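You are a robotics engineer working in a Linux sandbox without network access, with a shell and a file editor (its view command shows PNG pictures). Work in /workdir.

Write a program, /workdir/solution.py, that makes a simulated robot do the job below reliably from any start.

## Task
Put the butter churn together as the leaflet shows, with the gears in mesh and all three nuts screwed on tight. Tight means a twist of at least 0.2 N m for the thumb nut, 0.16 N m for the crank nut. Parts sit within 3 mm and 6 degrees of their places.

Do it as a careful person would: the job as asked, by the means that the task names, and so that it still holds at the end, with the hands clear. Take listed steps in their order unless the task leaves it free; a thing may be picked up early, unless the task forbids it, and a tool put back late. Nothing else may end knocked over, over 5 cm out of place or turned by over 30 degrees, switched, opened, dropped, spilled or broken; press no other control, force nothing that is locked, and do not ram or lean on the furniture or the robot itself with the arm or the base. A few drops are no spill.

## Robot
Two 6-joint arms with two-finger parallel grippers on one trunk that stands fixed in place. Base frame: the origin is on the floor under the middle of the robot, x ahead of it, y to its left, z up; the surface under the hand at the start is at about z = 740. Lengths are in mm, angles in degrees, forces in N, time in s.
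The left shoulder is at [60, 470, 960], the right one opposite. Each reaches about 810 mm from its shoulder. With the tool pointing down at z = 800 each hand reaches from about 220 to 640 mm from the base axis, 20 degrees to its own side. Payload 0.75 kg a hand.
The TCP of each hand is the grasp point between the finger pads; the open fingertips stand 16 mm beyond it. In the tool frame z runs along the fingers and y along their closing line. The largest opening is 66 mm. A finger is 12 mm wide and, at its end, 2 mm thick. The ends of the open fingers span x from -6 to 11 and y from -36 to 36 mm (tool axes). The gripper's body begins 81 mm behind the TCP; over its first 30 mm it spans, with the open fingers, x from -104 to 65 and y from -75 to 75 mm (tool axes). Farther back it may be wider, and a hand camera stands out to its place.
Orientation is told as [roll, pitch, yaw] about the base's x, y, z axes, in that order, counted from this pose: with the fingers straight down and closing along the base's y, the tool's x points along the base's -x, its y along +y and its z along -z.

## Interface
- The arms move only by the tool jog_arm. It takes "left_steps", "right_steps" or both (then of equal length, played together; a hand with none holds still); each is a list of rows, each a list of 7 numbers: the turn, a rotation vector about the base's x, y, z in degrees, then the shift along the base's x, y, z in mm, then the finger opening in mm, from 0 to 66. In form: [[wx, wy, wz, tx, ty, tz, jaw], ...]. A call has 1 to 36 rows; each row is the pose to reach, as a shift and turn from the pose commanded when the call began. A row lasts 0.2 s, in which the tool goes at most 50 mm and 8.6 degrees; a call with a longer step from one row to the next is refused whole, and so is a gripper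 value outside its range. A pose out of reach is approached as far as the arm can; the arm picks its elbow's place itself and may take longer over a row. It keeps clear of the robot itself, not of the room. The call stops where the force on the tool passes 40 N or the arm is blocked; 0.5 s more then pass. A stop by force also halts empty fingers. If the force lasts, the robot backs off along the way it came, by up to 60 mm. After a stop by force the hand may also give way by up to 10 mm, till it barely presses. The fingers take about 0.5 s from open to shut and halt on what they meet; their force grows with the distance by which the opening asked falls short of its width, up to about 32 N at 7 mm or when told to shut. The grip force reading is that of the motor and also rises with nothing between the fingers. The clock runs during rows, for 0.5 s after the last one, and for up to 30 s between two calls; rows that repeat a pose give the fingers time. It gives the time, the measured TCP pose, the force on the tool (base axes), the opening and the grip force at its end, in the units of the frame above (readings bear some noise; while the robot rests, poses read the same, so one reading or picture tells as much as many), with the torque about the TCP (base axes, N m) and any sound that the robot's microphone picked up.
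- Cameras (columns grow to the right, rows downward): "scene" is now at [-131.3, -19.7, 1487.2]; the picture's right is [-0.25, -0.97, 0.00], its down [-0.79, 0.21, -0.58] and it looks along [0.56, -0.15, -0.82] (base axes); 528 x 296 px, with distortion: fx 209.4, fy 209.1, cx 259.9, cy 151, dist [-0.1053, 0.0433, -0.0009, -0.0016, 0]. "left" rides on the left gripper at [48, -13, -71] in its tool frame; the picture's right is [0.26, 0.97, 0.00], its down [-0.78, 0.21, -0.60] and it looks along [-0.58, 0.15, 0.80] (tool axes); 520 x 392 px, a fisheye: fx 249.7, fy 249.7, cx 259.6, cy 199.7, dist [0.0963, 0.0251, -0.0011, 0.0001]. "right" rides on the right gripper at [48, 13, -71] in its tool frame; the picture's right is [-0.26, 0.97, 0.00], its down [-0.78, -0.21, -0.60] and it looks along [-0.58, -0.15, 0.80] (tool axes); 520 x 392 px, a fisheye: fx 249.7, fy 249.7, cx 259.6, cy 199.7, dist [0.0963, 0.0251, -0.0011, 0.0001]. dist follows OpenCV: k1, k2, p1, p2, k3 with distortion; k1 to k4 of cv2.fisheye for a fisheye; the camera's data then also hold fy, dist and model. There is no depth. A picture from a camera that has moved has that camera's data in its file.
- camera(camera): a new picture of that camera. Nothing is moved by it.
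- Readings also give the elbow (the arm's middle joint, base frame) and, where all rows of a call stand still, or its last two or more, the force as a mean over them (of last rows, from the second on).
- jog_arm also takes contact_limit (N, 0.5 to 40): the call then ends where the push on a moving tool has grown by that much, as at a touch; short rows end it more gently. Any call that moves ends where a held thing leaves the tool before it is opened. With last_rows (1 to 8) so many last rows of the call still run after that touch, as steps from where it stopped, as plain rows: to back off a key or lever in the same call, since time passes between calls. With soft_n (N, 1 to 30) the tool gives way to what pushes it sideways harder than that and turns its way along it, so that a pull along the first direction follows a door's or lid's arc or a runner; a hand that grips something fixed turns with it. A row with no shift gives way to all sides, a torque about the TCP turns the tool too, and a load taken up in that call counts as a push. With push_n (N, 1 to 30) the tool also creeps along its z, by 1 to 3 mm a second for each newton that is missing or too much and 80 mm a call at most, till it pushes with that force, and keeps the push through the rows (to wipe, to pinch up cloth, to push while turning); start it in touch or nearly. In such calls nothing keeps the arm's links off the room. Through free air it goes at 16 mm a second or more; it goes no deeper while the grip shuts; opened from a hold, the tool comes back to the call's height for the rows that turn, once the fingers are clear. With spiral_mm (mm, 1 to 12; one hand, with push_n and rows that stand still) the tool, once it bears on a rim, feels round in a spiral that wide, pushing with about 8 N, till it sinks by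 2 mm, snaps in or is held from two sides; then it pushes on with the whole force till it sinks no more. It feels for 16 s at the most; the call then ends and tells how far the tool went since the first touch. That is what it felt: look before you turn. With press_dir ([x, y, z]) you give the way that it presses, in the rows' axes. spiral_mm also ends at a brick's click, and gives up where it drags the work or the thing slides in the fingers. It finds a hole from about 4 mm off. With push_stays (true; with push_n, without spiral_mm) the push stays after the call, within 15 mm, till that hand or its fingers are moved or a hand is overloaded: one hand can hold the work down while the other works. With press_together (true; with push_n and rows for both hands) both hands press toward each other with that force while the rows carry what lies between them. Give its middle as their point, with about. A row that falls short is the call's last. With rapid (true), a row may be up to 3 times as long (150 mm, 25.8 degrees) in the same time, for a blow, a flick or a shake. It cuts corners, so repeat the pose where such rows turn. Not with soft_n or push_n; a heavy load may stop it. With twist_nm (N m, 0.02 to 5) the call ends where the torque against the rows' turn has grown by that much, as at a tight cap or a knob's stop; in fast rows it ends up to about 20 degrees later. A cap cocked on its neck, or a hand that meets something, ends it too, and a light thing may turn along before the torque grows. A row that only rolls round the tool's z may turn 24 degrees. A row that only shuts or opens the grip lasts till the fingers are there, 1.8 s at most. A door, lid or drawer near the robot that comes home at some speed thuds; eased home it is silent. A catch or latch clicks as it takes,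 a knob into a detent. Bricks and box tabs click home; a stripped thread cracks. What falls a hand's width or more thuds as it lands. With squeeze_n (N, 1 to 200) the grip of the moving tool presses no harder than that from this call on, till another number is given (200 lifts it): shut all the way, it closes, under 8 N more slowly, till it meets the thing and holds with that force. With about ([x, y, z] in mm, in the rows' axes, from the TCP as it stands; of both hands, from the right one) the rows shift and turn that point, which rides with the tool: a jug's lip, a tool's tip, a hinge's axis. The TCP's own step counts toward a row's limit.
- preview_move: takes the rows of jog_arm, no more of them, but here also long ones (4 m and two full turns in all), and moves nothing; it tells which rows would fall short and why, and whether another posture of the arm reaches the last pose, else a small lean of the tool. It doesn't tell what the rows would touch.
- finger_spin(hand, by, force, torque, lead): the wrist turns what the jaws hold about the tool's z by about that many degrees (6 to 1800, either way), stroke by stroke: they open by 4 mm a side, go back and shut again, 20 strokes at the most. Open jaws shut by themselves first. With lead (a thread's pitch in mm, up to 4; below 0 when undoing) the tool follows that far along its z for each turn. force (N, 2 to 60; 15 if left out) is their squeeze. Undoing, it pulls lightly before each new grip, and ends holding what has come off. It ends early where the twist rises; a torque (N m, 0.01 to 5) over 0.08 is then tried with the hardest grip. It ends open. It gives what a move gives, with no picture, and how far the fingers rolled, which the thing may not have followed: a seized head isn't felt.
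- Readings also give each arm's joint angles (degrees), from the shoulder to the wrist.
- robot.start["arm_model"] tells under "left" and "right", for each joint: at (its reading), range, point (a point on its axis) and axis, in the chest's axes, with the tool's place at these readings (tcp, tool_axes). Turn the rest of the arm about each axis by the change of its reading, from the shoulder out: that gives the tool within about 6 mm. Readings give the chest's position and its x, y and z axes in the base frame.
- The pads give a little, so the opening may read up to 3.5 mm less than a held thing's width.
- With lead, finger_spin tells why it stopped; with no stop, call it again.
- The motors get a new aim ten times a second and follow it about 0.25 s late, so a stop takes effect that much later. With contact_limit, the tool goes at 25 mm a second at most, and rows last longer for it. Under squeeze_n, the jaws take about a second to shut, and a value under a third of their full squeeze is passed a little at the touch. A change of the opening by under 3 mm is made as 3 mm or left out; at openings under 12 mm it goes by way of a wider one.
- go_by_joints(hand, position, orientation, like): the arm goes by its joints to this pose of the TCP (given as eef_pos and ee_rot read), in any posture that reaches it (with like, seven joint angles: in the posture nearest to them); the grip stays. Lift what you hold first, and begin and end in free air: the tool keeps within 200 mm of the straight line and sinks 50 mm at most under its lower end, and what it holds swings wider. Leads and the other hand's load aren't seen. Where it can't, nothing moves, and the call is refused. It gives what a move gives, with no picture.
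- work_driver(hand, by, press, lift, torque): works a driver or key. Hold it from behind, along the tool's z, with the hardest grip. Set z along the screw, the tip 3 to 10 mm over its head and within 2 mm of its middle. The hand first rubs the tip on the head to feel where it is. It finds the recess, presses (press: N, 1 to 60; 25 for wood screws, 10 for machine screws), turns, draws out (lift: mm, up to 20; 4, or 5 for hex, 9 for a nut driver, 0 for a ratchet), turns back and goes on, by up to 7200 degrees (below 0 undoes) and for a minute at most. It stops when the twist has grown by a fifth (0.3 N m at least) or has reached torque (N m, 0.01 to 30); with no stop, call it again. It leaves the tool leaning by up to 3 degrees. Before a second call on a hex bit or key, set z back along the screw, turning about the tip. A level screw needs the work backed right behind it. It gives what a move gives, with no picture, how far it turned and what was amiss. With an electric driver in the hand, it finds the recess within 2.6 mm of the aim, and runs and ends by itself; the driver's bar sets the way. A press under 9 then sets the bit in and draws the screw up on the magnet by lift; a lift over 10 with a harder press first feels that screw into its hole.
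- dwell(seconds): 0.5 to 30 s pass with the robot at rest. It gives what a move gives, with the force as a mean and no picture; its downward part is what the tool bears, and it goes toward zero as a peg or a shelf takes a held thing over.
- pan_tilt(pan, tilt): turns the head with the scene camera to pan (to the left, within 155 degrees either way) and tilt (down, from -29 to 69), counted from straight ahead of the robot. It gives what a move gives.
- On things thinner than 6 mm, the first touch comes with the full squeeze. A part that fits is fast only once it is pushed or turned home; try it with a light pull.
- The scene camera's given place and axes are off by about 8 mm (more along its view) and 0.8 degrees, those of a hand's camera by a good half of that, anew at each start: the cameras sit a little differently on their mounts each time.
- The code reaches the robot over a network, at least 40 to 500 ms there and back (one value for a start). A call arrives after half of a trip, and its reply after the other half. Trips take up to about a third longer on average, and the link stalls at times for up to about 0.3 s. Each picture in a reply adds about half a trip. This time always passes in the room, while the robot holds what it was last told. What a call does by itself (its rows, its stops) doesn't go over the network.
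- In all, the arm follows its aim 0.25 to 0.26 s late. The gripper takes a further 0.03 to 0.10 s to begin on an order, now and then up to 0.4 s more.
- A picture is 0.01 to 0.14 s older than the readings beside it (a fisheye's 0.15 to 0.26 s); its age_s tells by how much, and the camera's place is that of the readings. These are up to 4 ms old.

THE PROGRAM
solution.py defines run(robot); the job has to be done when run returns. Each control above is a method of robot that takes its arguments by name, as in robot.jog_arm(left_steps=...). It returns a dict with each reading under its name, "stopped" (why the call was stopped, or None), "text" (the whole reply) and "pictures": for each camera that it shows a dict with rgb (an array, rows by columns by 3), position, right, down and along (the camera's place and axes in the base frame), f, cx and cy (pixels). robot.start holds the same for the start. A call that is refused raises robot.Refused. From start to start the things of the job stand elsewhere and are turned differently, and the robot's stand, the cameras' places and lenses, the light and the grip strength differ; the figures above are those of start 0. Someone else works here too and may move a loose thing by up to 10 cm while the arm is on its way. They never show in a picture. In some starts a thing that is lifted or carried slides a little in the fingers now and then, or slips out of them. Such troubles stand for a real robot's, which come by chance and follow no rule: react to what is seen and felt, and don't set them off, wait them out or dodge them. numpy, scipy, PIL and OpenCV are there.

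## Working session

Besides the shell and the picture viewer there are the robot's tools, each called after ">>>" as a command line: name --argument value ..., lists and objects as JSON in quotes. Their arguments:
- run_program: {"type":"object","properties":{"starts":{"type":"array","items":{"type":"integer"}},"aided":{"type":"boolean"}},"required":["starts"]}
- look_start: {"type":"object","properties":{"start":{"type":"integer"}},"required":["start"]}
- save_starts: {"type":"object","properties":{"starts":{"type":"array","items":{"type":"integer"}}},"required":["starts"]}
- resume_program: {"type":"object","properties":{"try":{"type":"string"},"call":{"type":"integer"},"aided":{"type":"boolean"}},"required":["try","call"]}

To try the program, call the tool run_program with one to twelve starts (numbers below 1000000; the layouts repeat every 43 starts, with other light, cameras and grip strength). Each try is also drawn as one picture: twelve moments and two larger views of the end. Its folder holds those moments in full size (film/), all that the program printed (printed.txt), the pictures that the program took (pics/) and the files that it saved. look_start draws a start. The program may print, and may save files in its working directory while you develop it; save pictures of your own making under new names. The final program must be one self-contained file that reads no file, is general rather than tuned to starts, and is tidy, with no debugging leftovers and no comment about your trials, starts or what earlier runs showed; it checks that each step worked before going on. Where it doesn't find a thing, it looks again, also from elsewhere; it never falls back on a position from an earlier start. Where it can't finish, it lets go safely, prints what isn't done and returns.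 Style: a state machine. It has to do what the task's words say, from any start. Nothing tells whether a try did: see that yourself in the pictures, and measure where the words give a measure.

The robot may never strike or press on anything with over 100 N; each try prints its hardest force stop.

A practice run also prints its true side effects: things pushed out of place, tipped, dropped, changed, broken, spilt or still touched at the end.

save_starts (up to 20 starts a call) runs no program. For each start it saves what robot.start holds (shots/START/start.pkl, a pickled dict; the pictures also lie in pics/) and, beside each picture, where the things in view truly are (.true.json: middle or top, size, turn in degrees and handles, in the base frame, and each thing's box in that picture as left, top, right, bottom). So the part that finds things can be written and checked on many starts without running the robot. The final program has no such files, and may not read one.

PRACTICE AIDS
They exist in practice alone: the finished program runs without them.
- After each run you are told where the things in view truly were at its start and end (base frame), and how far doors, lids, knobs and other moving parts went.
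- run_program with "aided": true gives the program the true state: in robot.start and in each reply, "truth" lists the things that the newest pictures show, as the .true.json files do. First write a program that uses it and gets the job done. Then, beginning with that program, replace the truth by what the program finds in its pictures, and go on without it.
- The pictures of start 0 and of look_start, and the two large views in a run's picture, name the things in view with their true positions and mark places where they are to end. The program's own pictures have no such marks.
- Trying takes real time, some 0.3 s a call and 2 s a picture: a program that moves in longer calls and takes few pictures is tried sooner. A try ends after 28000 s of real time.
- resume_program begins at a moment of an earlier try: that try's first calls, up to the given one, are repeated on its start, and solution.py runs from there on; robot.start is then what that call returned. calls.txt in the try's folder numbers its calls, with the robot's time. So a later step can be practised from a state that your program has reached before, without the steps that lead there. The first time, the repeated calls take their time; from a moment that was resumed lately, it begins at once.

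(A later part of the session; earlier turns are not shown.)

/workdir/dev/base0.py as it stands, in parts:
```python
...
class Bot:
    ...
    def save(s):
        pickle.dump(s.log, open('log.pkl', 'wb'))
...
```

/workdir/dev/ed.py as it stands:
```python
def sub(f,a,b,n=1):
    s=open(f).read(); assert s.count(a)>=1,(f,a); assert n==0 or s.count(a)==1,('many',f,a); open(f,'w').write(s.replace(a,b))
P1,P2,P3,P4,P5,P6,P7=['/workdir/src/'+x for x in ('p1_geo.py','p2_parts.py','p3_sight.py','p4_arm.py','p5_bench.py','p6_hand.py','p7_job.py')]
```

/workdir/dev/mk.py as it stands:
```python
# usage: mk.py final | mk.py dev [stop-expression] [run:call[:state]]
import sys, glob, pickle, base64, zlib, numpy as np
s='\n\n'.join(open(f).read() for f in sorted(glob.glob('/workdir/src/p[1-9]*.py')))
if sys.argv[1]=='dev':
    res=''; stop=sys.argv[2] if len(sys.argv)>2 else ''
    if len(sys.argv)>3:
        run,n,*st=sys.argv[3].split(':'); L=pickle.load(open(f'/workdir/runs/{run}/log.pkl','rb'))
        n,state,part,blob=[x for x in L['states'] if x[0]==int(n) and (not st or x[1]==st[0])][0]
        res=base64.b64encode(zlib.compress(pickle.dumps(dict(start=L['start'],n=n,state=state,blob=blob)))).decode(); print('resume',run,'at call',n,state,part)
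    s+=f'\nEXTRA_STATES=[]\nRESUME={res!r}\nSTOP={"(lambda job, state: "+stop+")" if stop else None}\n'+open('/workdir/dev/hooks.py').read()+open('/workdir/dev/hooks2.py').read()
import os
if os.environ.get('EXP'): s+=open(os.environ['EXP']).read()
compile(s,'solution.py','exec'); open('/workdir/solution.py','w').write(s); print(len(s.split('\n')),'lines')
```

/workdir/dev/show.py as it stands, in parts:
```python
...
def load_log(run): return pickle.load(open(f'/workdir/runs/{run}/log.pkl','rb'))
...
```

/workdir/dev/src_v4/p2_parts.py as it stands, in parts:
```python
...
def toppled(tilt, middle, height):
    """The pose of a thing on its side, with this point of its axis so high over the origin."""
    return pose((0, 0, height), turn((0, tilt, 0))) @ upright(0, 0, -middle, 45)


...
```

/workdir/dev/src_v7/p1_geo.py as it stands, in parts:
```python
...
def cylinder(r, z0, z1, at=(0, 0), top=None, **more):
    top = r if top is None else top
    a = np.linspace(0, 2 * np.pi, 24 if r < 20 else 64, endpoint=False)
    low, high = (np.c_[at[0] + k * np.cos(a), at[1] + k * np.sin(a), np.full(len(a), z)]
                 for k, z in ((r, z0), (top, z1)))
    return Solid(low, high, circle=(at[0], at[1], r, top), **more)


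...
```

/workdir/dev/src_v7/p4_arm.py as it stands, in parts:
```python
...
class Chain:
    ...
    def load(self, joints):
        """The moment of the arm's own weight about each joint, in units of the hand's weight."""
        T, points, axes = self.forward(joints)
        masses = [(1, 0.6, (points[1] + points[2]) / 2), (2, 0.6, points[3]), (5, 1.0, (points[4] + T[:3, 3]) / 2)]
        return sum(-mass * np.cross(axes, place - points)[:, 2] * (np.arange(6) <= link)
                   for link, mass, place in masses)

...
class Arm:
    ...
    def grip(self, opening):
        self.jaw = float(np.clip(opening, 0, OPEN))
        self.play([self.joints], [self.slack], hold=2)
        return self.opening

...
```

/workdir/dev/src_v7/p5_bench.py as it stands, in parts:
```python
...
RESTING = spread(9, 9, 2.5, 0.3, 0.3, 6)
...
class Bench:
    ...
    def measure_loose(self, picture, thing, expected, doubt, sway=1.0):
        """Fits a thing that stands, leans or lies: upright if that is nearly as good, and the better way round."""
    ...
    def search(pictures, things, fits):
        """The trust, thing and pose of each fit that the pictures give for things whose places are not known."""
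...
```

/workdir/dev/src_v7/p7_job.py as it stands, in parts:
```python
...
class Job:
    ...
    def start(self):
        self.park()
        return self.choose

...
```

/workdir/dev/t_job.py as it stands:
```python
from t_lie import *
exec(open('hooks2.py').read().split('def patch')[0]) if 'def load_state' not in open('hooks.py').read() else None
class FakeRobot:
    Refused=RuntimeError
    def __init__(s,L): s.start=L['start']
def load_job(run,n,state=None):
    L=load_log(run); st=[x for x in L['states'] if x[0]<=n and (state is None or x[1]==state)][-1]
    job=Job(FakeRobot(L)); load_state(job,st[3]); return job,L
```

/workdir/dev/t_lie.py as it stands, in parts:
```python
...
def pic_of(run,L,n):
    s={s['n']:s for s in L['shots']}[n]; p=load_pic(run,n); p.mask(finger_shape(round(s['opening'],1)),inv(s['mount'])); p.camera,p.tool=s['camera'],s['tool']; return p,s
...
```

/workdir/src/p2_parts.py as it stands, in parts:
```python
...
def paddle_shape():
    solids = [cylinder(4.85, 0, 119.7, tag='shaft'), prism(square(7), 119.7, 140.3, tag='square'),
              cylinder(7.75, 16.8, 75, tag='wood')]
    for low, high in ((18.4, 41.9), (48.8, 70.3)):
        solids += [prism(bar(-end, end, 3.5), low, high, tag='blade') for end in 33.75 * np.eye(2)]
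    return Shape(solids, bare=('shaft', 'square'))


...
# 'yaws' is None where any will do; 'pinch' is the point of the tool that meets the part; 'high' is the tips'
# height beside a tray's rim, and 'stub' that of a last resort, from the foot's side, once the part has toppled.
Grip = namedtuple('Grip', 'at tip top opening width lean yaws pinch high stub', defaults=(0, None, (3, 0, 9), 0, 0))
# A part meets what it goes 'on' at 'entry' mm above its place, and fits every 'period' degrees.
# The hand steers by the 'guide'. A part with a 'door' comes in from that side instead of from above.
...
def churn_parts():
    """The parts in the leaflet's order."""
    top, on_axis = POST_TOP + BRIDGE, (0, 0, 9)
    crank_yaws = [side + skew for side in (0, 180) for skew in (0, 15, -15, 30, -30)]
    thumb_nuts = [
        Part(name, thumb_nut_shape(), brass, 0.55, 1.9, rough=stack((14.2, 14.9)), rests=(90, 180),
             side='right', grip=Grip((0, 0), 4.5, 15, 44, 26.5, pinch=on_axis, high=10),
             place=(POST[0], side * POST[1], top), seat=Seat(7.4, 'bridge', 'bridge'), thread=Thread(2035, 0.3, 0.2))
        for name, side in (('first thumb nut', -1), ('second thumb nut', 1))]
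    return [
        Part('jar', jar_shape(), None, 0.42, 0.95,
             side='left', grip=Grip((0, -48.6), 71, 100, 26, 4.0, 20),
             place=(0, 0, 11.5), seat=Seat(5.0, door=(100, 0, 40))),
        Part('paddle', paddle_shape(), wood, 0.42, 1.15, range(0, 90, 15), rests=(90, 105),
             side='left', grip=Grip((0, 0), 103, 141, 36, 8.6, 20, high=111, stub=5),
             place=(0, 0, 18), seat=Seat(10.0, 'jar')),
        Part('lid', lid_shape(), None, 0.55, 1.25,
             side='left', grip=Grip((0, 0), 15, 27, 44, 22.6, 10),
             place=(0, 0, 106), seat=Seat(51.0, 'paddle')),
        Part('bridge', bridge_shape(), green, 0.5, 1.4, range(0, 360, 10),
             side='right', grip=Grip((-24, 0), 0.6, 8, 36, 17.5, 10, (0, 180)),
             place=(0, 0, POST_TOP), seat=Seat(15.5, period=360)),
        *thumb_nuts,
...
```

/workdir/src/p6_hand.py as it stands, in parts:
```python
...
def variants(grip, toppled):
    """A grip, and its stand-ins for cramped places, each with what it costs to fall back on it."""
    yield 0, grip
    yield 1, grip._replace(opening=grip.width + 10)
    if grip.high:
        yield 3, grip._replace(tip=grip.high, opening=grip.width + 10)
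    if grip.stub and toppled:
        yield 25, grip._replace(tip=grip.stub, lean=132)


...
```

>>> resume_program --try "061_start190" --call 163 --aided true

```text
start 190: the program ran to its end; ended at 465 s after 83 calls; force stops 0; side effects: churn paddle is still touched; picture: runs/062_start190/film.png
truly, at the start (base frame, mm): churn frame middle [523.0, 40.0, 814.0], turned -90.0 degrees; churn jar middle [591.0, 201.0, 796.0], turned -90.0 degrees; churn paddle middle [624.0, 483.0, 817.0], turned 176.0 degrees; churn lid middle [589.0, 334.0, 759.0], turned -90.0 degrees; churn bridge middle [578.0, -180.0, 768.0], turned -90.0 degrees; small gear middle [538.0, -112.0, 754.0], turned -90.0 degrees; large gear middle [456.0, -128.0, 760.0], turned -90.0 degrees; crank middle [298.0, -234.0, 757.0], turned -108.0 degrees; thumb nut middle [593.0, -308.0, 753.0], turned -90.0 degrees; thumb nut middle [480.0, -226.0, 753.0], turned -88.0 degrees; crank nut middle [482.0, -287.0, 755.0], turned -112.0 degrees; tablet dish middle [490.0, 895.0, 910.0], turned 180.0 degrees; coffee jug middle [627.0, 700.0, 975.0], turned 0.0 degrees; right buffet top drawer middle [575.0, 900.0, 776.0], slid to 0.0 (shut 0.0, open 290.0); enamel tray middle [518.0, -210.0, 747.0], turned -90.0 degrees; radio volume knob middle [749.0, 688.0, 956.0], turned to 0.0 degrees (shut 0.0, open 270.0)
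truly, at the end (base frame, mm): churn frame middle [290.0, -38.0, 814.0], turned -99.0 degrees; churn jar middle [291.0, -39.0, 802.0], turned -115.0 degrees; churn paddle middle [686.0, 490.0, 767.0], turned 98.0 degrees; churn lid middle [589.0, 334.0, 759.0], turned -90.0 degrees; churn bridge middle [578.0, -180.0, 768.0], turned -90.0 degrees; small gear middle [538.0, -112.0, 754.0], turned -90.0 degrees; large gear middle [456.0, -128.0, 760.0], turned -90.0 degrees; crank middle [298.0, -234.0, 757.0], turned -108.0 degrees; thumb nut middle [593.0, -308.0, 753.0], turned -90.0 degrees; thumb nut middle [480.0, -226.0, 753.0], turned -88.0 degrees; crank nut middle [482.0, -287.0, 755.0], turned -112.0 degrees; blue t-shirt middle [769.0, 416.0, 773.0], its own corners (two of the hem, then the upper outer ends) [[705.0, 414.0, 741.0], [759.0, 410.0, 741.0], [805.0, 318.0, 741.0], [716.0, 489.0, 741.0]], the middle of its top edge [836.0, 404.0, 742.0], 18% lying open; enamel tray middle [589.0, 320.0, 750.0], turned -90.0 degrees; radio tuning knob middle [749.0, 641.0, 956.0], turned to 0.0 degrees (shut 0.0, open 270.0); coffee jug middle [627.0, 700.0, 975.0], turned 0.0 degrees; radio volume knob middle [749.0, 688.0, 956.0], turned to 0.0 degrees (shut 0.0, open 270.0)
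truly, parts that move: right buffet top drawer slides from 0 (shut) to 290 (open) mm: 0 at the start, 0 to 0 on the way, 0 at the end; radio volume knob turns from 0 (shut) to 270 (open) degrees: 0 at the start, 0 to 0 on the way, 0 at the end; radio tuning knob turns from 0 (shut) to 270 (open) degrees: 0 at the start, 0 to 0 on the way, 0 at the end
pick: the fingers closed to 15 mm, not on the paddle
pick: the fingers closed to 15 mm, not on the paddle
pick: the fingers closed to 15 mm, not on the paddle
pick: the fingers closed to 15 mm, not on the paddle calls 246 cpu 31 MB 120
```

```bash
cd /workdir/dev; cut -c1-180 ../runs/062_start190/out.txt | grep -v "see frame\|slide" | head -90
```

```text
== 163 aim paddle t=309.6 real=0
  166 see jar 0.56/374/1.20 by [ 0.4 -0.1  1.2 -0.  -0.1  0.9] err [ 2.7 -3.1  0.6]
== 166 find paddle t=315.5 real=4
  168 see paddle 0.20/693/0.00 BAD by [-6.8  9.1  0.7  0.1  0.3 -4.7] err [-109.5  -68.3   46.7] -12.7 tilt 107
  168 see lid 0.85/267/1.45 by [ 0.3 -1.5  0.1  0.  -0.2  0. ] err [ 2.4 -3.9  0.1]
168 discover paddle [630 452 790] t107 err [-56.7 -36.9  90. ] -16.8 tilt 107
== 168 pick paddle t=321.0 real=14
  grasp left paddle at [630. 452. 790.] cost 25.8 lean 132 tip 5 open 36 world 28 j [-36.  53.  51.] room 13.8 stretch 525
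  170 see paddle 0.63/648/1.44 by [ 0.8  1.8 -1.   0.8 -0.2 -0.1] err [-58.1 -35.7  91.2] -17.7 tilt 107
  170 see paddle 0.14/673/0.00 BAD by [-1.3 -0.7  0.3  0.2 -0.1 -0.1] err [16.4  6.  91.3] -18.2 tilt 107
  172 see paddle 0.59/580/1.46 by [-0.   0.2 -0.   0.  -0.3 -0. ] err [-58.2 -35.6  91.4] -18.2 tilt 107
  172 see paddle 0.14/593/0.00 BAD by [-2.3 -0.2 -1.2 -0.4  0.2 -0.2] err [17.4  6.7 92.9] -17.8 tilt 107
  178 settle 5  [ 0.6  0.1 -0.  -0.3  0.  -0. ]
  180 clasp paddle 14.6 (8.6) force 22.7
pick: the fingers closed to 15 mm, not on the paddle
== 180 recover paddle t=344.0 real=27
== 185 aim paddle t=351.5 real=34
  188 see jar 0.57/374/1.21 by [ 0.1 -0.3  1.4 -0.2 -0.1 -0.4] err [ 2.9 -2.8  0.1]
== 188 find paddle t=357.7 real=37
  190 see paddle 0.55/697/1.37 by [-0.2 -0.   1.6 -0.2  1.  -0.4] err [-56.7 -36.   92. ] -17.4 tilt 108
  190 see paddle 0.19/593/0.00 BAD by [ 0.4  1.1 -0.8 -2.3  3.2  0.4] err [19.2  4.8 92.9] -11.5 tilt 108
190 discover paddle [631 454 790] t107 err [-56.4 -36.   91.1] -17.4 tilt 108
== 190 pick paddle t=363.8 real=45
  grasp left paddle at [631. 454. 790.] cost 27.8 lean 132 tip 5 open 36 world 28 j [-35.  54.  50.] room 13.9 stretch 526
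  192 see paddle 0.63/619/1.43 by [-0.7  1.2 -2.3  1.1 -0.1 -0.2] err [-58.  -36.7  93.1] -18.5 tilt 108
  192 see paddle 0.11/650/0.00 BAD by [ 0.9  0.8 -0.6 -0.3 -0.2  0.1] err [18.2  2.9 93.3] -18.4 tilt 108
  194 see paddle 0.59/584/1.45 by [ 0.2 -0.   0.1 -0.4 -0.2  0.2] err [-58.  -36.5  92.9] -18.2 tilt 108
  194 see paddle 0.12/586/0.00 BAD by [-1.8 -1.5 -1.  -0.1 -1.4 -0.2] err [17.1  6.5 93.2] -19.8 tilt 108
  200 settle 5  [ 0.6 -0.3  0.9 -0.8 -0.5  0.1]
  202 clasp paddle 14.6 (8.6) force 22.5
pick: the fingers closed to 15 mm, not on the paddle
== 202 recover paddle t=383.7 real=55
== 207 aim paddle t=391.5 real=60
  212 see jar 0.58/375/1.22 by [ 0.3 -0.1  1.4 -0.  -0.2  0.1] err [ 2.6 -2.8  0.3]
== 212 find paddle t=399.8 real=64
  214 see paddle 0.53/697/1.35 by [ 0.9  1.1 -0.1 -0.5  0.8 -0. ] err [-56.7 -36.3  93.3] -17.0 tilt 108
  214 see paddle 0.18/590/0.00 BAD by [ 0.8  0.7 -0.4 -1.7  2.   0.3] err [18.7  4.7 93.4] -13.1 tilt 108
214 discover paddle -
== 214 pick paddle t=405.7 real=71
  grasp left paddle at [628. 455. 792.] cost 29.8 lean 132 tip 5 open 36 world 28 j [-35.  54.  49.] room 16.1 stretch 526
  216 see paddle 0.68/653/1.51 by [ 0.5 -0.4 -1.   0.  -0.2 -0.1] err [-57.8 -36.8  93. ] -17.4 tilt 108
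  216 see paddle 0.13/659/0.00 BAD by [-0.4 -1.1  1.   0.2 -0.4 -0.1] err [15.8  5.2 92.1] -18.0 tilt 108
  218 see paddle 0.61/579/1.43 by [-0.2 -0.2 -0.1  0.1 -0.4  0.2] err [-57.9 -37.1  92.9] -17.7 tilt 108
  218 see paddle 0.14/580/0.00 BAD by [-0.4 -0.4 -0.9  0.9 -3.  -0.3] err [17.8  4.9 93.1] -21.8 tilt 108
  224 clasp paddle 14.6 (8.6) force 22.9
pick: the fingers closed to 15 mm, not on the paddle
== 224 recover paddle t=424.0 real=81
== 229 aim paddle t=431.7 real=85
  232 see jar 0.57/376/1.21 by [ 0.1 -0.3  1.6 -0.1 -0.1 -0.3] err [ 2.6 -3.2  0.6]
== 232 find paddle t=437.8 real=88
  234 see paddle 0.56/696/1.37 by [-0.7 -0.1  1.6 -0.4  0.8  0.1] err [-56.1 -36.9  92.8] -17.4 tilt 108
  234 see paddle 0.15/619/0.00 BAD by [ 0.7  1.3  0.2 -1.2  1.7  0.3] err [18.6  4.  93.3] -14.2 tilt 108
234 discover paddle -
== 234 pick paddle t=443.9 real=97
  grasp left paddle at [629. 454. 792.] cost 31.8 lean 132 tip 5 open 36 world 28 j [-35.  55.  50.] room 15.6 stretch 527
  236 see paddle 0.66/664/1.48 by [ 0.9 -0.1 -1.6  0.4 -0.6 -0.1] err [-58.  -37.2  92.7] -18.4 tilt 108
  236 see paddle 0.16/658/0.00 BAD by [-0.6  1.4 -2.9 -1.2  1.8  0.1] err [19.2  4.9 94.9] -15.4 tilt 108
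  238 see paddle 0.60/554/1.43 by [-0.2 -0.1 -0.  -0.3 -0.1  0.2] err [-57.9 -37.5  92.7] -18.2 tilt 108
  238 see paddle 0.13/584/0.00 BAD by [ 0.2  1.  -0.4 -0.2  0.6  0.1] err [17.7  3.5 93.5] -17.4 tilt 108
  244 settle 5  [ 0.6 -0.7 -0.6 -0.8  0.2 -0.3]
  246 clasp paddle 14.6 (8.6) force 22.8
pick: the fingers closed to 15 mm, not on the paddle
== 246 recover paddle t=464.5 real=107
```

```bash
cd /workdir/dev; rm -f ../pics/m.png; cat > t_v.py <<'EOF'
from t_job import *
L=load_log('062_start190')
ims=[]
for n in (170,172):
    p=pic_of('062_start190',L,n)[0]
import glob
fs=sorted(glob.glob('../runs/062_start190/pics/*left.png')); print(fs[:6])
from PIL import Image
a=[Image.open(f).crop((130,110,390,330)).resize((780,660),Image.LANCZOS) for f in fs[2:4]]
m=Image.new('RGB',(1560,660)); [m.paste(x,(780*i,0)) for i,x in enumerate(a)]; m.save('../pics/m.png')
EOF
python3 t_v.py
```

```text
['../runs/062_start190/pics/196_left.png', '../runs/062_start190/pics/199_left.png', '../runs/062_start190/pics/201_left.png', '../runs/062_start190/pics/203_left.png', '../runs/062_start190/pics/221_left.png', '../runs/062_start190/pics/223_left.png']
```

View /workdir/pics/m.png

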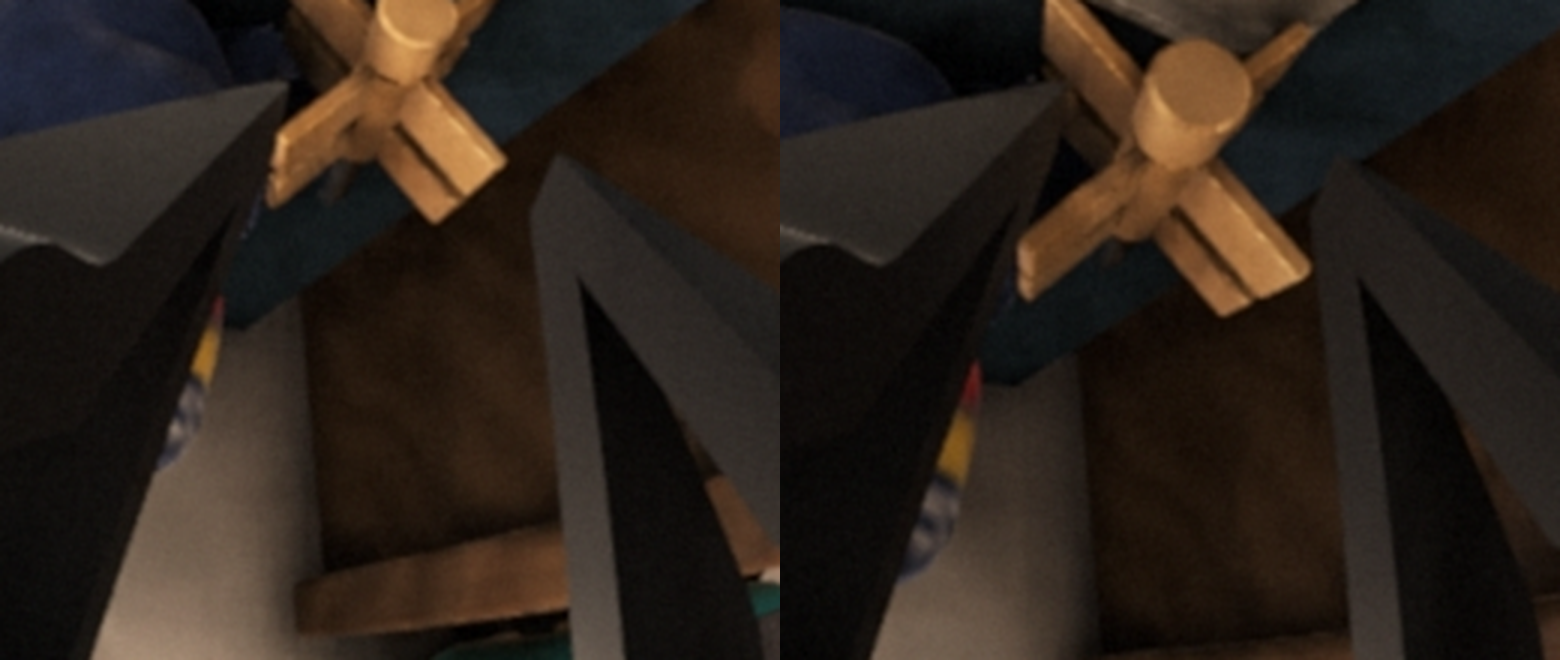

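```bash
cd /workdir/dev; cat > t_pad.py <<'EOF'
from t_job import *
import re
out=[]
for run in ['061_start18%d'%k for k in range(2,10)]:
    txt=open(f'../runs/{run}/out.txt').read()
    n=int(re.search(r'== (\d+) pick paddle',txt).group(1))
    job,L=load_job(run,n,'pick'); part=job.part
    r=[]
    for m in (n,n+2):
        try: p=pic_of(run,L,m)[0]
        except Exception as e: continue
        f=job.bench.measure_loose(p,part,part.pose,RESTING); r+= [round(f.support,2),round(f.score,2),round(f.seen[2,3],1)]
    print(run,r)
EOF
python3 t_pad.py; cat > e.py <<'EOF'
from ed import *
sub(P2, """and 'stub' that of a last resort, from the foot's side, once the part has toppled.
Grip = namedtuple('Grip', 'at tip top opening width lean yaws pinch high stub', defaults=(0, None, (3, 0, 9), 0, 0))
""", """and 'spare' a grip of last resort once the part has toppled.
Grip = namedtuple('Grip', 'at tip top opening width lean yaws pinch high spare', defaults=(0, None, (3, 0, 9), 0, None))
""")
sub(P2, "high=111, stub=5)", "high=111, spare=by_the_hub)")
sub(P2, """    thumb_nuts = [
""", """    by_the_hub = Grip((0, 0), 6, 18, 36, 14.6, 132)
    thumb_nuts = [
""")
sub(P2, "cylinder(4.85, 0, 119.7, tag='shaft')", "cylinder(4.85, 70, 119.7, tag='shaft')")
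sub(P2, "cylinder(7.75, 16.8, 75, tag='wood')", "cylinder(7.75, 0, 75, tag='wood')")
sub(P6, """    if grip.stub and toppled:
        yield 25, grip._replace(tip=grip.stub, lean=132)
""", """    if grip.spare and toppled:
        yield 25, grip.spare
""")
EOF
python3 e.py;  python3 mk.py dev "job.part.name=='lid' or job.setbacks[job.part]>=5" 061_start190:163:aim; python3 t_pad.py
```

```text
061_start182 [0.73, 1.67, np.float64(744.9), 0.74, 1.73, np.float64(746.0)]
061_start183 [0.6, 1.4, np.float64(746.5), 0.69, 1.57, np.float64(746.3)]
061_start184 [0.67, 1.66, np.float64(749.0), 0.71, 1.74, np.float64(748.9)]
061_start185 [0.72, 1.6, np.float64(749.2), 0.71, 1.6, np.float64(748.8)]
061_start186 [0.6, 1.45, np.float64(746.2), 0.61, 1.53, np.float64(746.2)]
061_start187 [0.83, 1.84, np.float64(746.8), 0.8, 1.79, np.float64(747.6)]
061_start188 [0.78, 1.84, np.float64(748.4), 0.75, 1.79, np.float64(746.8)]
061_start189 [0.7, 1.6, np.float64(744.3), 0.71, 1.67, np.float64(744.5)]
resume 061_start190 at call 163 aim paddle
2470 lines
061_start182 [0.74, 1.71, np.float64(744.9), 0.74, 1.77, np.float64(746.0)]
061_start183 [0.61, 1.41, np.float64(746.4), 0.68, 1.56, np.float64(746.3)]
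061_start184 [0.68, 1.67, np.float64(749.0), 0.71, 1.76, np.float64(748.9)]
061_start185 [0.72, 1.61, np.float64(749.2), 0.72, 1.64, np.float64(748.8)]
061_start186 [0.61, 1.46, np.float64(746.2), 0.59, 1.5, np.float64(746.2)]
061_start187 [0.85, 1.84, np.float64(746.9), 0.8, 1.79, np.float64(747.6)]
061_start188 [0.78, 1.85, np.float64(748.4), 0.76, 1.82, np.float64(746.8)]
061_start189 [0.71, 1.61, np.float64(744.3), 0.72, 1.69, np.float64(744.3)]
```

>>> resume_program --try "061_start190" --call 163 --aided true

```text
start 190: the program ran to its end; ended at 487 s after 84 calls; force stops 0; side effects: none; picture: runs/063_start190/film.png
truly, at the start (base frame, mm): churn frame middle [523.0, 40.0, 814.0], turned -90.0 degrees; churn jar middle [591.0, 201.0, 796.0], turned -90.0 degrees; churn paddle middle [624.0, 483.0, 817.0], turned 176.0 degrees; churn lid middle [589.0, 334.0, 759.0], turned -90.0 degrees; churn bridge middle [578.0, -180.0, 768.0], turned -90.0 degrees; small gear middle [538.0, -112.0, 754.0], turned -90.0 degrees; large gear middle [456.0, -128.0, 760.0], turned -90.0 degrees; crank middle [298.0, -234.0, 757.0], turned -108.0 degrees; thumb nut middle [593.0, -308.0, 753.0], turned -90.0 degrees; thumb nut middle [480.0, -226.0, 753.0], turned -88.0 degrees; crank nut middle [482.0, -287.0, 755.0], turned -112.0 degrees; tablet dish middle [490.0, 895.0, 910.0], turned 180.0 degrees; coffee jug middle [627.0, 700.0, 975.0], turned 0.0 degrees; right buffet top drawer middle [575.0, 900.0, 776.0], slid to 0.0 (shut 0.0, open 290.0); enamel tray middle [518.0, -210.0, 747.0], turned -90.0 degrees; radio volume knob middle [749.0, 688.0, 956.0], turned to 0.0 degrees (shut 0.0, open 270.0)
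truly, at the end (base frame, mm): churn frame middle [290.0, -38.0, 814.0], turned -99.0 degrees; churn jar middle [292.0, -39.0, 802.0], turned -115.0 degrees; churn paddle middle [292.0, -40.0, 829.0], turned 130.0 degrees; churn bridge middle [578.0, -180.0, 768.0], turned -90.0 degrees; small gear middle [538.0, -112.0, 754.0], turned -90.0 degrees; large gear middle [456.0, -128.0, 760.0], turned -90.0 degrees; crank middle [298.0, -234.0, 757.0], turned -108.0 degrees; thumb nut middle [593.0, -308.0, 753.0], turned -90.0 degrees; thumb nut middle [480.0, -226.0, 753.0], turned -88.0 degrees; crank nut middle [482.0, -287.0, 755.0], turned -112.0 degrees; enamel tray middle [518.0, -210.0, 747.0], turned -90.0 degrees
truly, parts that move: right buffet top drawer slides from 0 (shut) to 290 (open) mm: 0 at the start, 0 to 0 on the way, 0 at the end; radio volume knob turns from 0 (shut) to 270 (open) degrees: 0 at the start, 0 to 0 on the way, 0 at the end; radio tuning knob turns from 0 (shut) to 270 (open) degrees: 0 at the start, 0 to 0 on the way, 0 at the end
 calls 247 cpu 44 MB 120
```

```bash
cd /workdir/dev; cut -c1-180 ../runs/063_start190/out.txt | grep -v "see frame\|slide\|BAD" | head -70
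```

```text
== 163 aim paddle t=309.6 real=0
  166 see jar 0.56/375/1.21 by [ 0.4 -0.3  1.1 -0.2 -0.  -0.6] err [ 2.7 -3.   0.5]
== 166 find paddle t=315.4 real=3
  168 see lid 0.83/266/1.42 by [ 0.  -1.2  0.   0.  -0.2 -0. ] err [ 2.1 -3.6  0. ]
168 discover paddle [631 454 789] t109 err [-56.4 -35.   89.1] -21.3 tilt 107
== 168 pick paddle t=320.9 real=11
  grasp left paddle at [631. 454. 789.] cost 25.8 lean 132 tip 6 open 36 world 26 j [-32.  54.  44.] room 12.5 stretch 528
  170 see paddle 0.67/648/1.51 by [-0.7  1.  -2.  -3.2  0.2  0.5] err [-57.9 -35.5  90.9] -17.8 tilt 107
  172 see paddle 0.68/555/1.61 by [-0.3  0.2 -0.8 -0.  -0.   0.1] err [-58.3 -36.   91.4] -17.7 tilt 107
  178 clasp paddle 14.6 (14.6) force 23.4
  180 see paddle* 0.87/192/2.03 by [-0.3  0.4  0.4  0.9  1.2 -0.5] err [-56.6 -35.8  95.8] -15.5 tilt 109
  180 see paddle* 0.88/192/2.04 by [-0.3  0.4  0.4  0.9  1.2 -0.5] err [-56.6 -35.8  95.8] -15.5 tilt 109
  180 see paddle* 0.86/192/2.03 by [-0.5  0.4  7.1  0.8  1.3 -0.5] err [-56.8 -36.1  96. ] -15.2 tilt 109
  180 see paddle* 0.87/194/2.06 by [-0.5  0.5 13.6  0.9  1.2 -0.5] err [-57.2 -36.3  96.2] -15.4 tilt 109
  180 see paddle* 0.85/194/2.04 by [-0.5  0.5 20.3  0.9  1.2 -0.5] err [-57.4 -36.4  96.4] -15.4 tilt 109
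  180 see paddle* 0.45/205/1.10 by [-7.6  8.5 15.7  6.2  5.4  0.6] err [-64.  -40.8 110. ] -14.1 tilt 109
  180 see paddle* 0.37/227/0.97 by [-8.4  7.4  8.4  2.8  3.6  2.1] err [-75.5 -48.4 113.9] -11.6 tilt 109
== 180 put_on paddle t=342.0 real=25
  seat None held [ -7.1   0.2  -5.9  41.1 128.7  17.3]
== 180 set_aside paddle t=342.0 real=25
  spot (474.9,325.3,768.6 yaw 120.0 tilt 90.0) tool lean 44 joints [ 36.  49.  82. -41.  79. 139.] 23s
  184 see paddle* 0.74/257/1.72 by [-0.7 -0.3  0.3  3.4  5.8 -1.6] err [ -3.1 -73.7  67.1] 39.2 tilt 98
  184 see paddle* 0.72/229/1.73 by [-0.8 -0.2  0.3  3.5  5.9 -1.5] err [ -3.1 -73.7  67.2] 39.3 tilt 98
  184 see paddle* 0.74/258/1.72 by [-0.8 -0.2  7.   3.4  5.9 -1.5] err [ -3.1 -74.   67.2] 39.3 tilt 98
  184 see paddle* 0.71/229/1.69 by [-1.1 -0.2 13.2  3.4  5.9 -1.3] err [ -3.  -74.8  67.5] 39.5 tilt 98
  184 see paddle* 0.72/259/1.85 by [-1.6  0.8 19.   4.3  6.2 -1.4] err [ -3.6 -75.9  68.4] 38.8 tilt 98
  184 see paddle* 0.71/259/1.83 by [-1.6  0.8 25.7  4.2  6.2 -1.4] err [ -3.6 -76.3  68.5] 38.9 tilt 98
  184 see paddle* 0.37/205/0.86 by [-12.9   4.2  -1.    1.3  14.5  -1.3] err [  -3.  -110.1   79.7] -43.0 tilt 98
  184 see paddle* 0.47/203/0.81 by [-14.4   4.2   9.4   1.5  17.2  -1.2] err [  -1.9 -106.8   80.9] -40.9 tilt 98
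  186 dip [  0.   0. -11.] gap  F [-4.  2.  5.] []
  187 dip [ 0.   0.  -4.4] gap  F [-2.  2.  6.] []
  188 dip [ 0  0 -3] gap  F [-3.  3.  6.] []
== 191 aim paddle t=388.6 real=71
  193 see jar 0.56/375/1.22 by [ 0.  -0.3  1.5 -0.2 -0.1 -0.3] err [ 3.  -2.9  0.4]
== 193 find paddle t=395.3 real=75
  195 see paddle 0.71/663/1.79 by [-1.8  6.7  0.1 -0.1 -0.7  9.5] err [ -8.5 -74.5  55.3] 43.4 tilt 90
  195 see paddle 0.50/683/1.36 by [ 0.7  0.8 -0.8  0.4  0.1  0. ] err [ 4.  15.1 55.4] 43.1 tilt 90
  195 see lid 0.69/273/1.25 by [-1.9  0.1  2.8 -0.1 -0.4 -0. ] err [ 0.3 -3.5  2.8]
== 195 pick paddle t=400.1 real=77
  grasp left paddle at [477. 323. 772.] cost 12.9 lean 76 tip 103 open 36 world 20 j [   9.   73. -101.] room 11.3 stretch 490
  197 see paddle 0.69/611/1.66 by [ 1.  -3.8  2.4  0.1 -0.2  0.3] err [ -6.2 -72.3  51.9] 43.4 tilt 90
  197 see paddle 0.43/590/1.17 by [-0.3  0.4  1.   1.3  0.7  0.4] err [ 5.4 15.6 52.4] 43.4 tilt 90
  199 see paddle 0.77/616/1.80 by [ 0.6  0.2 -0.2  0.1 -0.   0.2] err [ -6.7 -72.4  51.7] 43.6 tilt 90
  199 see paddle 0.59/584/1.43 by [0.1 0.2 1.2 1.  0.6 0.8] err [ 5.  15.2 51.8] 44.1 tilt 90
  203 clasp paddle 8.8 (8.6) force 23.1
  205 see paddle* 0.71/286/1.71 by [ 0.  -0.1  0.2 -0.2 -0.1 -0.2] err [ -7.3 -72.   50.9] 43.9 tilt 90
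  205 see paddle* 0.71/286/1.71 by [ 0.  -0.1  0.3 -0.2 -0.1 -0.2] err [ -7.3 -72.   50.9] 43.9 tilt 90
  205 see paddle* 0.69/285/1.69 by [-0.  -0.   7.2 -0.1 -0.  -0.1] err [ -7.3 -72.1  51. ] 44.0 tilt 90
  205 see paddle* 0.69/286/1.69 by [-0.  -0.  14.1 -0.1 -0.  -0.1] err [ -7.3 -72.1  51. ] 44.0 tilt 90
  205 see paddle* 0.68/286/1.71 by [ 0.3  0.1 20.5  0.3  0.3 -0.5] err [ -7.7 -72.7  50.8] 43.5 tilt 90
  205 see paddle* 0.45/291/1.21 by [  7.  -14.3  12.5  -6.1  -2.3   0.8] err [ -4.2 -88.2  35.9] -42.6 tilt 90
  205 see paddle* 0.49/292/1.28 by [ 11.2 -21.   11.6  -9.   -4.    2.3] err [ -3.4 -96.3  28.1] -40.5 tilt 90
== 205 put_on paddle t=415.6 real=88
  seat None held [ 103.5    0.7  -35.6   95.8  -23.3 -123.2]
== 205 set_aside paddle t=415.6 real=88
  spot (460.0,380.0,740.0 yaw 90.0 tilt 0.0) tool lean 76 joints [ 42.  42. 105. -74.  87. -32.] 1s
  209 see paddle* 0.82/285/1.84 by [ 0.4 -0.2  0.2 -0.2 -0.3  0.2] err [ 2.1 -2.9  3.3] -0.6
  211 dip [  0.    0.  -10.5] gap  F [-3.  3.  8.] []
  212 dip [ 0.   0.  -5.4] gap  F [-4.  2. 10.] []
== 215 aim paddle t=437.2 real=101
  217 see jar 0.60/374/1.27 by [ 0.2 -0.2  1.6 -0.1 -0.2 -0.2] err [ 2.7 -2.9  0.7]
== 217 find paddle t=441.9 real=103
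  219 see paddle 0.87/598/2.02 by [-2.7  2.3 -0.1 -0.  -0.3 -0. ] err [ 1.8 -2.  -0.1] -1.0
== 219 pick paddle t=446.7 real=106
  grasp left paddle at [467. 375. 740.] cost 0.4 lean 20 tip 103 open 36 world 20 j [-3. 31.  1.] room 30.0 stretch 360
  221 see paddle 0.89/639/2.07 by [ 0.6 -0.2  0.1 -0.1 -0.4  0.1] err [ 2.1 -1.4  0.1] -0.9
  223 see paddle 0.85/603/2.08 by [-0.3  0.1  0.7 -0.1 -0.4  0.1] err [ 2.  -1.7  0.9] -0.9
  228 clasp paddle 8.8 (8.6) force 23.0
  230 see paddle* 0.80/582/2.13 by [-0.1 -0.6  0.3 -0.5  0.1  0.2] err [ 2.2 -1.8  0.5] 0.1
  230 see paddle* 0.79/583/2.15 by [-0.1 -1.1 -0.  -1.3  0.1  0.1] err [ 2.7 -1.8  0.2] 0.1
```

```bash
cd /workdir; cd runs; for d in 047_* 055_*; do echo "$d: $(grep -E '^[a-z_]+: ' $d/out.txt | sed 's/ out of the.*//; s/^[a-z_]*: //' | cut -c1-48 | uniq | tr '\n' ';' | cut -c1-330) END $(grep '^== ' $d/out.txt | tail -1 | cut -d' ' -f3-5)"; done
```

```text
047_start88: the paddle slipped;the paddle is gone from its place;the paddle is not to be seen;the paddle is not where it was;the left hand cannot reach [591. 108. 884.];the fingers closed to 0 mm, not on the paddle;the paddle is gone from its place; END report paddle t=905.5
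047_start89: the paddle slipped;the paddle is gone from its place;the paddle slipped;the paddle is gone from its place;the paddle does not sit in its place;the paddle is gone from its place;the paddle is not to be seen; END report paddle t=883.7
047_start90: the paddle slipped;the paddle is gone from its place;the paddle is not to be seen;the paddle is not where it was;the paddle is gone from its place;the fingers closed to 0 mm, not on the paddle; END report paddle t=941.1
047_start92: the paddle slipped;the first thumb nut slipped;the small gear slipped;the small gear is gone from its place;no hand can take the small gear where it is; END report small gear
047_start93: the lid slipped;the large gear slipped;the crank nut slipped;the crank nut is gone from its place;no hand can take the crank nut where it is;the fingers closed to 0 mm, not on the crank nut;no hand can take the crank nut where it is; END report crank nut
047_start94: the lid slipped;the lid is gone from its place;the lid is not where it was;the fingers closed to 0 mm, not on the lid;the lid is not where it was;the lid is gone from its place; END report lid t=701.5
047_start95: the lid slipped;the bridge slipped;the bridge is gone from its place;the crank nut slipped; END find crank nut
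047_start96: the lid slipped;the bridge slipped;the bridge stays 17 mm above its seat;the bridge is gone from its place; END report bridge t=1081.3
047_start97: the lid slipped;the first thumb nut slipped;the large gear slipped; END report  t=1271.9
047_start98: the paddle slipped;the paddle is gone from its place;the lid slipped;the bridge slipped;the bridge is gone from its place;no hand can take the bridge where it is;the bridge is gone from its place; END report  t=1929.1
055_start129: the jar slipped;the jar is not where it was;the paddle slipped; END aim lid t=468.8
055_start131: the jar slipped;the left hand cannot reach [534.  74. 866.];the paddle slipped; END aim lid t=483.8
055_start134: the jar slipped;the paddle slipped; END aim lid t=445.1
055_start137: the jar slipped;the paddle slipped;the paddle is not where it was;the left arm was stopped: out of reach; END recover paddle t=445.6
055_start140: the jar slipped;the paddle slipped;the paddle is gone from its place; END aim lid t=557.9
055_start143: the jar slipped;the paddle slipped; END aim lid t=478.5
055_start146: the jar slipped;the paddle slipped;the left arm was stopped: out of reach; END recover paddle t=601.0
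055_start149: the jar slipped;the paddle slipped; END aim lid t=423.3
```

```bash
cd /workdir/runs; for d in 055_start137 055_start146; do sed -n '/paddle slipped/,$p' $d/out.txt | grep -v "see \|slide" | cut -c1-330 | tail -22; done; ls -d 05[5-9]*; python3 - <<'EOF'
import pickle
s=pickle.load(open('/workdir/shots/0/start.pkl','rb'))
print(s['arm_model']['left']['range'])
EOF
```

```text
  grasp left paddle at [259. 194. 765.] cost 7.4 lean 56 tip 103 open 36 world 37 j [34. 65. 12.] room 9.4 stretch 442
pick: the paddle is not where it was
== 209 recover paddle t=377.0 real=855
== 211 aim paddle t=380.8 real=856
== 216 find paddle t=388.1 real=860
== 218 pick paddle t=391.6 real=863
  grasp left paddle at [345. 219. 764.] cost 15.0 lean 76 tip 103 open 36 world 20 j [-20.  51.  93.] room 30.0 stretch 377
pick: the left arm was stopped: out of reach
== 224 recover paddle t=401.2 real=869
== 226 aim paddle t=404.6 real=870
== 229 find paddle t=409.4 real=872
== 231 pick paddle t=412.9 real=874
  grasp left paddle at [345. 218. 764.] cost 17.0 lean 76 tip 103 open 36 world 20 j [-20.  51.  93.] room 30.0 stretch 377
pick: the left arm was stopped: out of reach
== 236 recover paddle t=421.1 real=879
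== 238 aim paddle t=424.3 real=880
== 241 find paddle t=429.1 real=883
243 discover paddle [345 218 764] t90 err [62.6 23.2 47.2] -44.5 tilt 90
== 243 pick paddle t=432.6 real=888
  grasp left paddle at [345. 218. 764.] cost 19.0 lean 76 tip 103 open 36 world 20 j [-20.  51.  94.] room 30.0 stretch 377
pick: the left arm was stopped: out of reach
== 249 recover paddle t=445.6 real=893
204 discover paddle [463 409 761] t88 err [ 69.9 -10.9  43.7] 44.6 tilt 90
== 204 pick paddle t=467.7 real=879
  grasp left paddle at [463. 409. 761.] cost 12.9 lean 68 tip 103 open 36 world 25 j [-83.  17.  85.] room 30.0 stretch 230
  214 clasp paddle 8.8 (8.6) force 32.9
== 216 put_on paddle t=495.0 real=891
  seat (0.4,1.4,18.0 yaw 42.5 tilt 0.0) held [  98.5    0.4  -48.6   70.8  -39.2 -104.2]
put_on: the left arm was stopped: out of reach
== 224 recover paddle t=520.5 real=903
== 226 set_aside paddle t=528.7 real=906
  spot (260.0,120.0,740.0 yaw -60.0 tilt 0.0) tool lean 68 joints [ 31.  30. 122.  84.  70.  28.] 6s
set_aside: the left arm was stopped: out of reach
== 228 recover paddle t=540.9 real=917
== 230 put_on paddle t=545.0 real=919
  seat (0.4,1.4,18.0 yaw 42.5 tilt 0.0) held [  98.7    0.5  -49.2   70.8  -39.5 -103.9]
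put_on: the left arm was stopped: out of reach
== 237 recover paddle t=559.9 real=927
== 239 set_aside paddle t=568.3 real=930
  spot (360.0,120.0,740.0 yaw 60.0 tilt 0.0) tool lean 68 joints [ 73.  33. 115. -89.  64. -36.] 11s
  246 dip [ 0.   0.  -7.6] gap [ -64.4 -153.    17.    -0.8    0.6  -23.6] F [0. 4. 6.] []
  247 dip [ 0.   0.  -4.7] gap [ -66.3 -150.3   17.    -1.1    1.4  -22.3] F [-1.  3.  7.] []
set_aside: the left arm was stopped: out of reach
== 250 recover paddle t=601.0 real=954
055_start129
055_start131
055_start134
055_start137
055_start140
055_start143
055_start146
055_start149
056_start0
057_start70
058_start70
059_start172
059_start173
059_start174
059_start175
059_start176
059_start177
059_start178
059_start179
059_start180
059_start181
[[-175.0, 175.0], [-104.0, 70.0], [0.0, 0.0], [2.0, 178.0], [-175.0, 175.0], [-105.0, 126.0], [-175.0, 175.0]]
```

```bash
cd /workdir/dev; cat > t_w.py <<'EOF'
from t_job import *
for run,n,state in (('055_start137',218,'pick'),('055_start146',216,'put_on')):
    L=load_log(run)
    print(L.keys())
    for k,c in enumerate(L['calls'],1):
        r=c[2] if len(c)>2 else None
        if n<=k<=n+9 and isinstance(r,dict) and 'left_joint angles' in r:
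            print(k,c[0],np.round(r['left_eef_pos']),np.round(r['left_joint angles']),str(r.get('stopped'))[:60], [l[:230] for l in r['text'].split('\n') if 'reach' in l or 'robot' in l][:1])
EOF
python3 t_w.py 2>&1 | cut -c1-420
```

```text
dict_keys(['log', 'shots', 'states', 'start'])
Traceback (most recent call last):
  File "/workdir/dev/t_w.py", line 5, in <module>
    for k,c in enumerate(L['calls'],1):
                         ~^^^^^^^^^
KeyError: 'calls'
```

```bash
cd /workdir/dev; grep -h '!!' ../runs/055_start137/out.txt ../runs/055_start146/out.txt | cut -c1-400 | head; python3 - <<'EOF'
import pickle
L=pickle.load(open('/workdir/runs/055_start137/log.pkl','rb'))
x=L['log'][222]
print(type(x), len(x) if not isinstance(x,dict) else x.keys()); print(str(x)[:1500])
EOF
```

```text
<class 'dict'> dict_keys(['n', 'name', 'kw', 'rep'])
{'n': 223, 'name': 'jog_arm', 'kw': {'left_steps': [[0.06450770540397073, 0.04294858735304984, -0.019754108540129395, 0.36787832681159216, 1.5441839080205568, -4.638517479534698, 36], [0.07035197542598975, 0.033630558525310945, 0.005156664662792221, 1.6676594316899411, 3.482217130855531, -10.837543008363241, 36], [0.07608693914835675, 0.024883117308239975, 0.030414511166768934, 2.963958406169752, 5.4229049517962835, -17.036448300769507, 36], [0.08042959645457005, 0.01850663922635025, 0.050211117455093365, 3.9650208318710725, 6.926981918664751, -21.834942124062877, 36], [0.08042959645457005, 0.01850663922635025, 0.050211117455093365, 3.9650208318710725, 6.926981918664751, -21.834942124062877, 36], [0.08042959645457005, 0.01850663922635025, 0.050211117455093365, 3.9650208318710725, 6.926981918664751, -21.834942124062877, 36]]}, 'rep': {'stopped': None, 'text': "time_s: 400.4\nleft_eef_pos: [240.0, 169.1, 780.2]\nleft_ee_rot: [13.7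, -12.8, 10.3]\nleft_ft_force: [-0.2, -1.6, 3.7]\nleft_mean force: [0.35, -1.92, 2.48]\nleft_ft_torque: [0.09, 0.07, -0.03]\nleft_opening: 35.9\nleft_grasp_force: 0.0\nleft_joint angles: [67.6, 27.4, 0.0, 112.6, -19.0, 52.8, 92.7]\nleft_elbow: [133.1, 293.8, 1199.0]\nright_eef_pos: [327.1, -383.3, 1005.2]\nright_ee_rot: [1.0, 0.5, 39.5]\nright_ft_force: [-1.0, -0.7, 0.9]\nright_mean force: [-0.7, -0.49, 1.38]\nright_ft_torque: [-0.03, 0.05, 0.0]\nright_opening: 65.5\nright_grasp_force: 0.0\nright_joint angles: [17.5, -13.1, 0.0, 114.8, 0.7, 79.2, -22.2
```

```bash
cd /workdir/dev; python3 - <<'EOF'
import pickle,numpy as np
for run,a,b in (('055_start137',219,226),('055_start146',214,228)):
  L=pickle.load(open(f'/workdir/runs/{run}/log.pkl','rb'))
  for x in L['log']:
    if a<=x['n']<=b and x['name']=='jog_arm':
        r=x['rep']; t=r['text']
        print(x['n'],len(x['kw'].get('left_steps',[])),np.round(r['left_eef_pos']),np.round(r['left_joint angles']),[l[:260] for l in t.split('\n') if not l.startswith(('left_','right_','time_s','chest','head'))])
EOF
```

```text
219 14 [229. 152. 837.] [ 70.  21.   0. 108. -16.  63.  91.] ["left joints allow a turn about the tool's z of: [260.0, -80.0]"]
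221 5 [235. 163. 801.] [ 69.  25.   0. 111. -18.  56.  92.] ["left joints allow a turn about the tool's z of: [260.0, -80.0]"]
223 6 [240. 169. 780.] [ 68.  27.   0. 113. -19.  53.  93.] ["left joints allow a turn about the tool's z of: [0.0, -70.0]"]
224 2 [240. 169. 780.] [ 68.  27.   0. 113. -19.  53.  93.] ["left hand out of reach, approached as far as the arm can: row 1 (row 1: the arm would meet the robot's body; short by 5.0 mm and 1.0 degrees)", "left joints allow a turn about the tool's z of: [0.0, -70.0]"]
225 6 [240. 173. 795.] [ 68.  25.   0. 113. -19.  56.  93.] ["left joints allow a turn about the tool's z of: [260.0, -80.0]"]
226 0 [240. 172. 795.] [ 68.  25.   0. 112. -19.  56.  93.] ["right joints allow a turn about the tool's z of: [190.0, -150.0]"]
214 3 [355. 431. 774.] [ 18.  13.   0. 148. -97.  16.  99.] ["left joints allow a turn about the tool's z of: [270.0, -80.0]"]
215 7 [354. 430. 815.] [ 18.   3.   0. 147. -61.  17.  61.] ["left joints allow a turn about the tool's z of: [230.0, -110.0]"]
217 4 [355. 431. 827.] [ 18.   0.   0. 147. -52.  19.  52.] ["left joints allow a turn about the tool's z of: [230.0, -120.0]"]
218 27 [320. 192. 926.] [ 59.  14.   0. 102. -25.  74. -43.] ["left joints allow a turn about the tool's z of: [130.0, -210.0]"]
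219 27 [ 293.  -32. 1046.] [ 82.  19.   0.  90. -74.  55. -83.] ["left joints allow a turn about the tool's z of: [90.0, -250.0]"]
220 6 [ 293.  -31. 1013.] [ 82.  21.   0.  94. -78.  54. -76.] ["left joints allow a turn about the tool's z of: [100.0, -250.0]"]
222 3 [ 292.  -27. 1011.] [ 82.  20.   0.  95. -79.  53. -75.] ["left joints allow a turn about the tool's z of: [100.0, -250.0]"]
224 13 [293. -26. 895.] [ 82.  33.   0. 101. -94.  52. -52.] ["left hand out of reach, approached as far as the arm can: row 11 (row 11: the arm would meet the robot's body; short by 7.0 mm and 0.0 degrees)", "left joints allow a turn about the tool's z of: [0.0, 0.0]"]
225 26 [ 294.  -29. 1016.] [ 81.  20.   0.  95. -80.  53. -74.] ["left joints allow a turn about the tool's z of: [100.0, -250.0]"]
226 0 [ 295.  -30. 1017.] [ 81.  20.   0.  95. -80.  53. -74.] ["right joints allow a turn about the tool's z of: [190.0, -160.0]"]
228 35 [ 279.   48. 1018.] [ 80.  51.   0.  40. -61. 126. -73.] ['left hand out of reach, approached as far as the arm can: row 19 (row 19: joint 5 at its end (1 is at the shoulder); short by 10.0 mm and 5.0 degrees)', "left joints allow a turn about the tool's z of: [100.0, -240.0]"]
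```

```bash
cd /workdir/dev; python3 mk.py dev "job.part.name=='lid' or job.setbacks[job.part]>=6" 055_start137:216:find
```

```text
resume 055_start137 at call 216 find paddle
2470 lines
```

>>> resume_program --try "055_start137" --call 216 --aided true

```text
start 137: the program ran to its end; ended at 869 s after 203 calls; force stops 0; side effects: churn paddle is still touched; picture: runs/064_start137/film.png
truly, at the start (base frame, mm): churn frame middle [523.0, -10.0, 814.0], turned -90.0 degrees; churn jar middle [591.0, 151.0, 796.0], turned -90.0 degrees; churn paddle middle [543.0, 430.0, 817.0], turned -133.0 degrees; churn lid middle [589.0, 284.0, 759.0], turned -90.0 degrees; churn bridge middle [578.0, -230.0, 768.0], turned -90.0 degrees; small gear middle [538.0, -162.0, 754.0], turned -90.0 degrees; large gear middle [456.0, -178.0, 760.0], turned -90.0 degrees; crank middle [342.0, -318.0, 757.0], turned 173.0 degrees; thumb nut middle [593.0, -358.0, 753.0], turned -90.0 degrees; thumb nut middle [504.0, -338.0, 753.0], turned 17.0 degrees; crank nut middle [480.0, -288.0, 755.0], turned -66.0 degrees; tablet dish middle [490.0, 845.0, 910.0], turned 180.0 degrees; coffee jug middle [627.0, 650.0, 975.0], turned 0.0 degrees; right buffet top drawer middle [575.0, 850.0, 776.0], slid to 0.0 (shut 0.0, open 290.0); enamel tray middle [518.0, -260.0, 747.0], turned -90.0 degrees; radio volume knob middle [749.0, 638.0, 956.0], turned to 0.0 degrees (shut 0.0, open 270.0)
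truly, at the end (base frame, mm): churn frame middle [294.0, -48.0, 814.0], turned -93.0 degrees; churn jar middle [294.0, -50.0, 802.0], turned -128.0 degrees; churn paddle middle [234.0, 110.0, 804.0], turned -51.0 degrees; churn lid middle [588.0, 284.0, 759.0], turned -90.0 degrees; churn bridge middle [578.0, -230.0, 768.0], turned -90.0 degrees; small gear middle [538.0, -162.0, 754.0], turned -90.0 degrees; large gear middle [456.0, -178.0, 760.0], turned -90.0 degrees; crank middle [342.0, -318.0, 757.0], turned 173.0 degrees; thumb nut middle [593.0, -358.0, 753.0], turned -90.0 degrees; thumb nut middle [504.0, -338.0, 753.0], turned 17.0 degrees; crank nut middle [480.0, -288.0, 755.0], turned -66.0 degrees; enamel tray middle [588.0, 270.0, 750.0], turned -90.0 degrees; enamel tray middle [518.0, -260.0, 747.0], turned -90.0 degrees
truly, parts that move: right buffet top drawer slides from 0 (shut) to 290 (open) mm: 0 at the start, 0 to 0 on the way, 0 at the end; radio volume knob turns from 0 (shut) to 270 (open) degrees: 0 at the start, 0 to 0 on the way, 0 at the end; radio tuning knob turns from 0 (shut) to 270 (open) degrees: 0 at the start, 0 to 0 on the way, 0 at the end
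 calls 419 cpu 164 MB 126
```

```bash
cd /workdir/dev; python3 mk.py dev "job.part.name=='lid' or job.setbacks[job.part]>=6" 055_start146:204:pick
```

```text
resume 055_start146 at call 204 pick paddle
2470 lines
```

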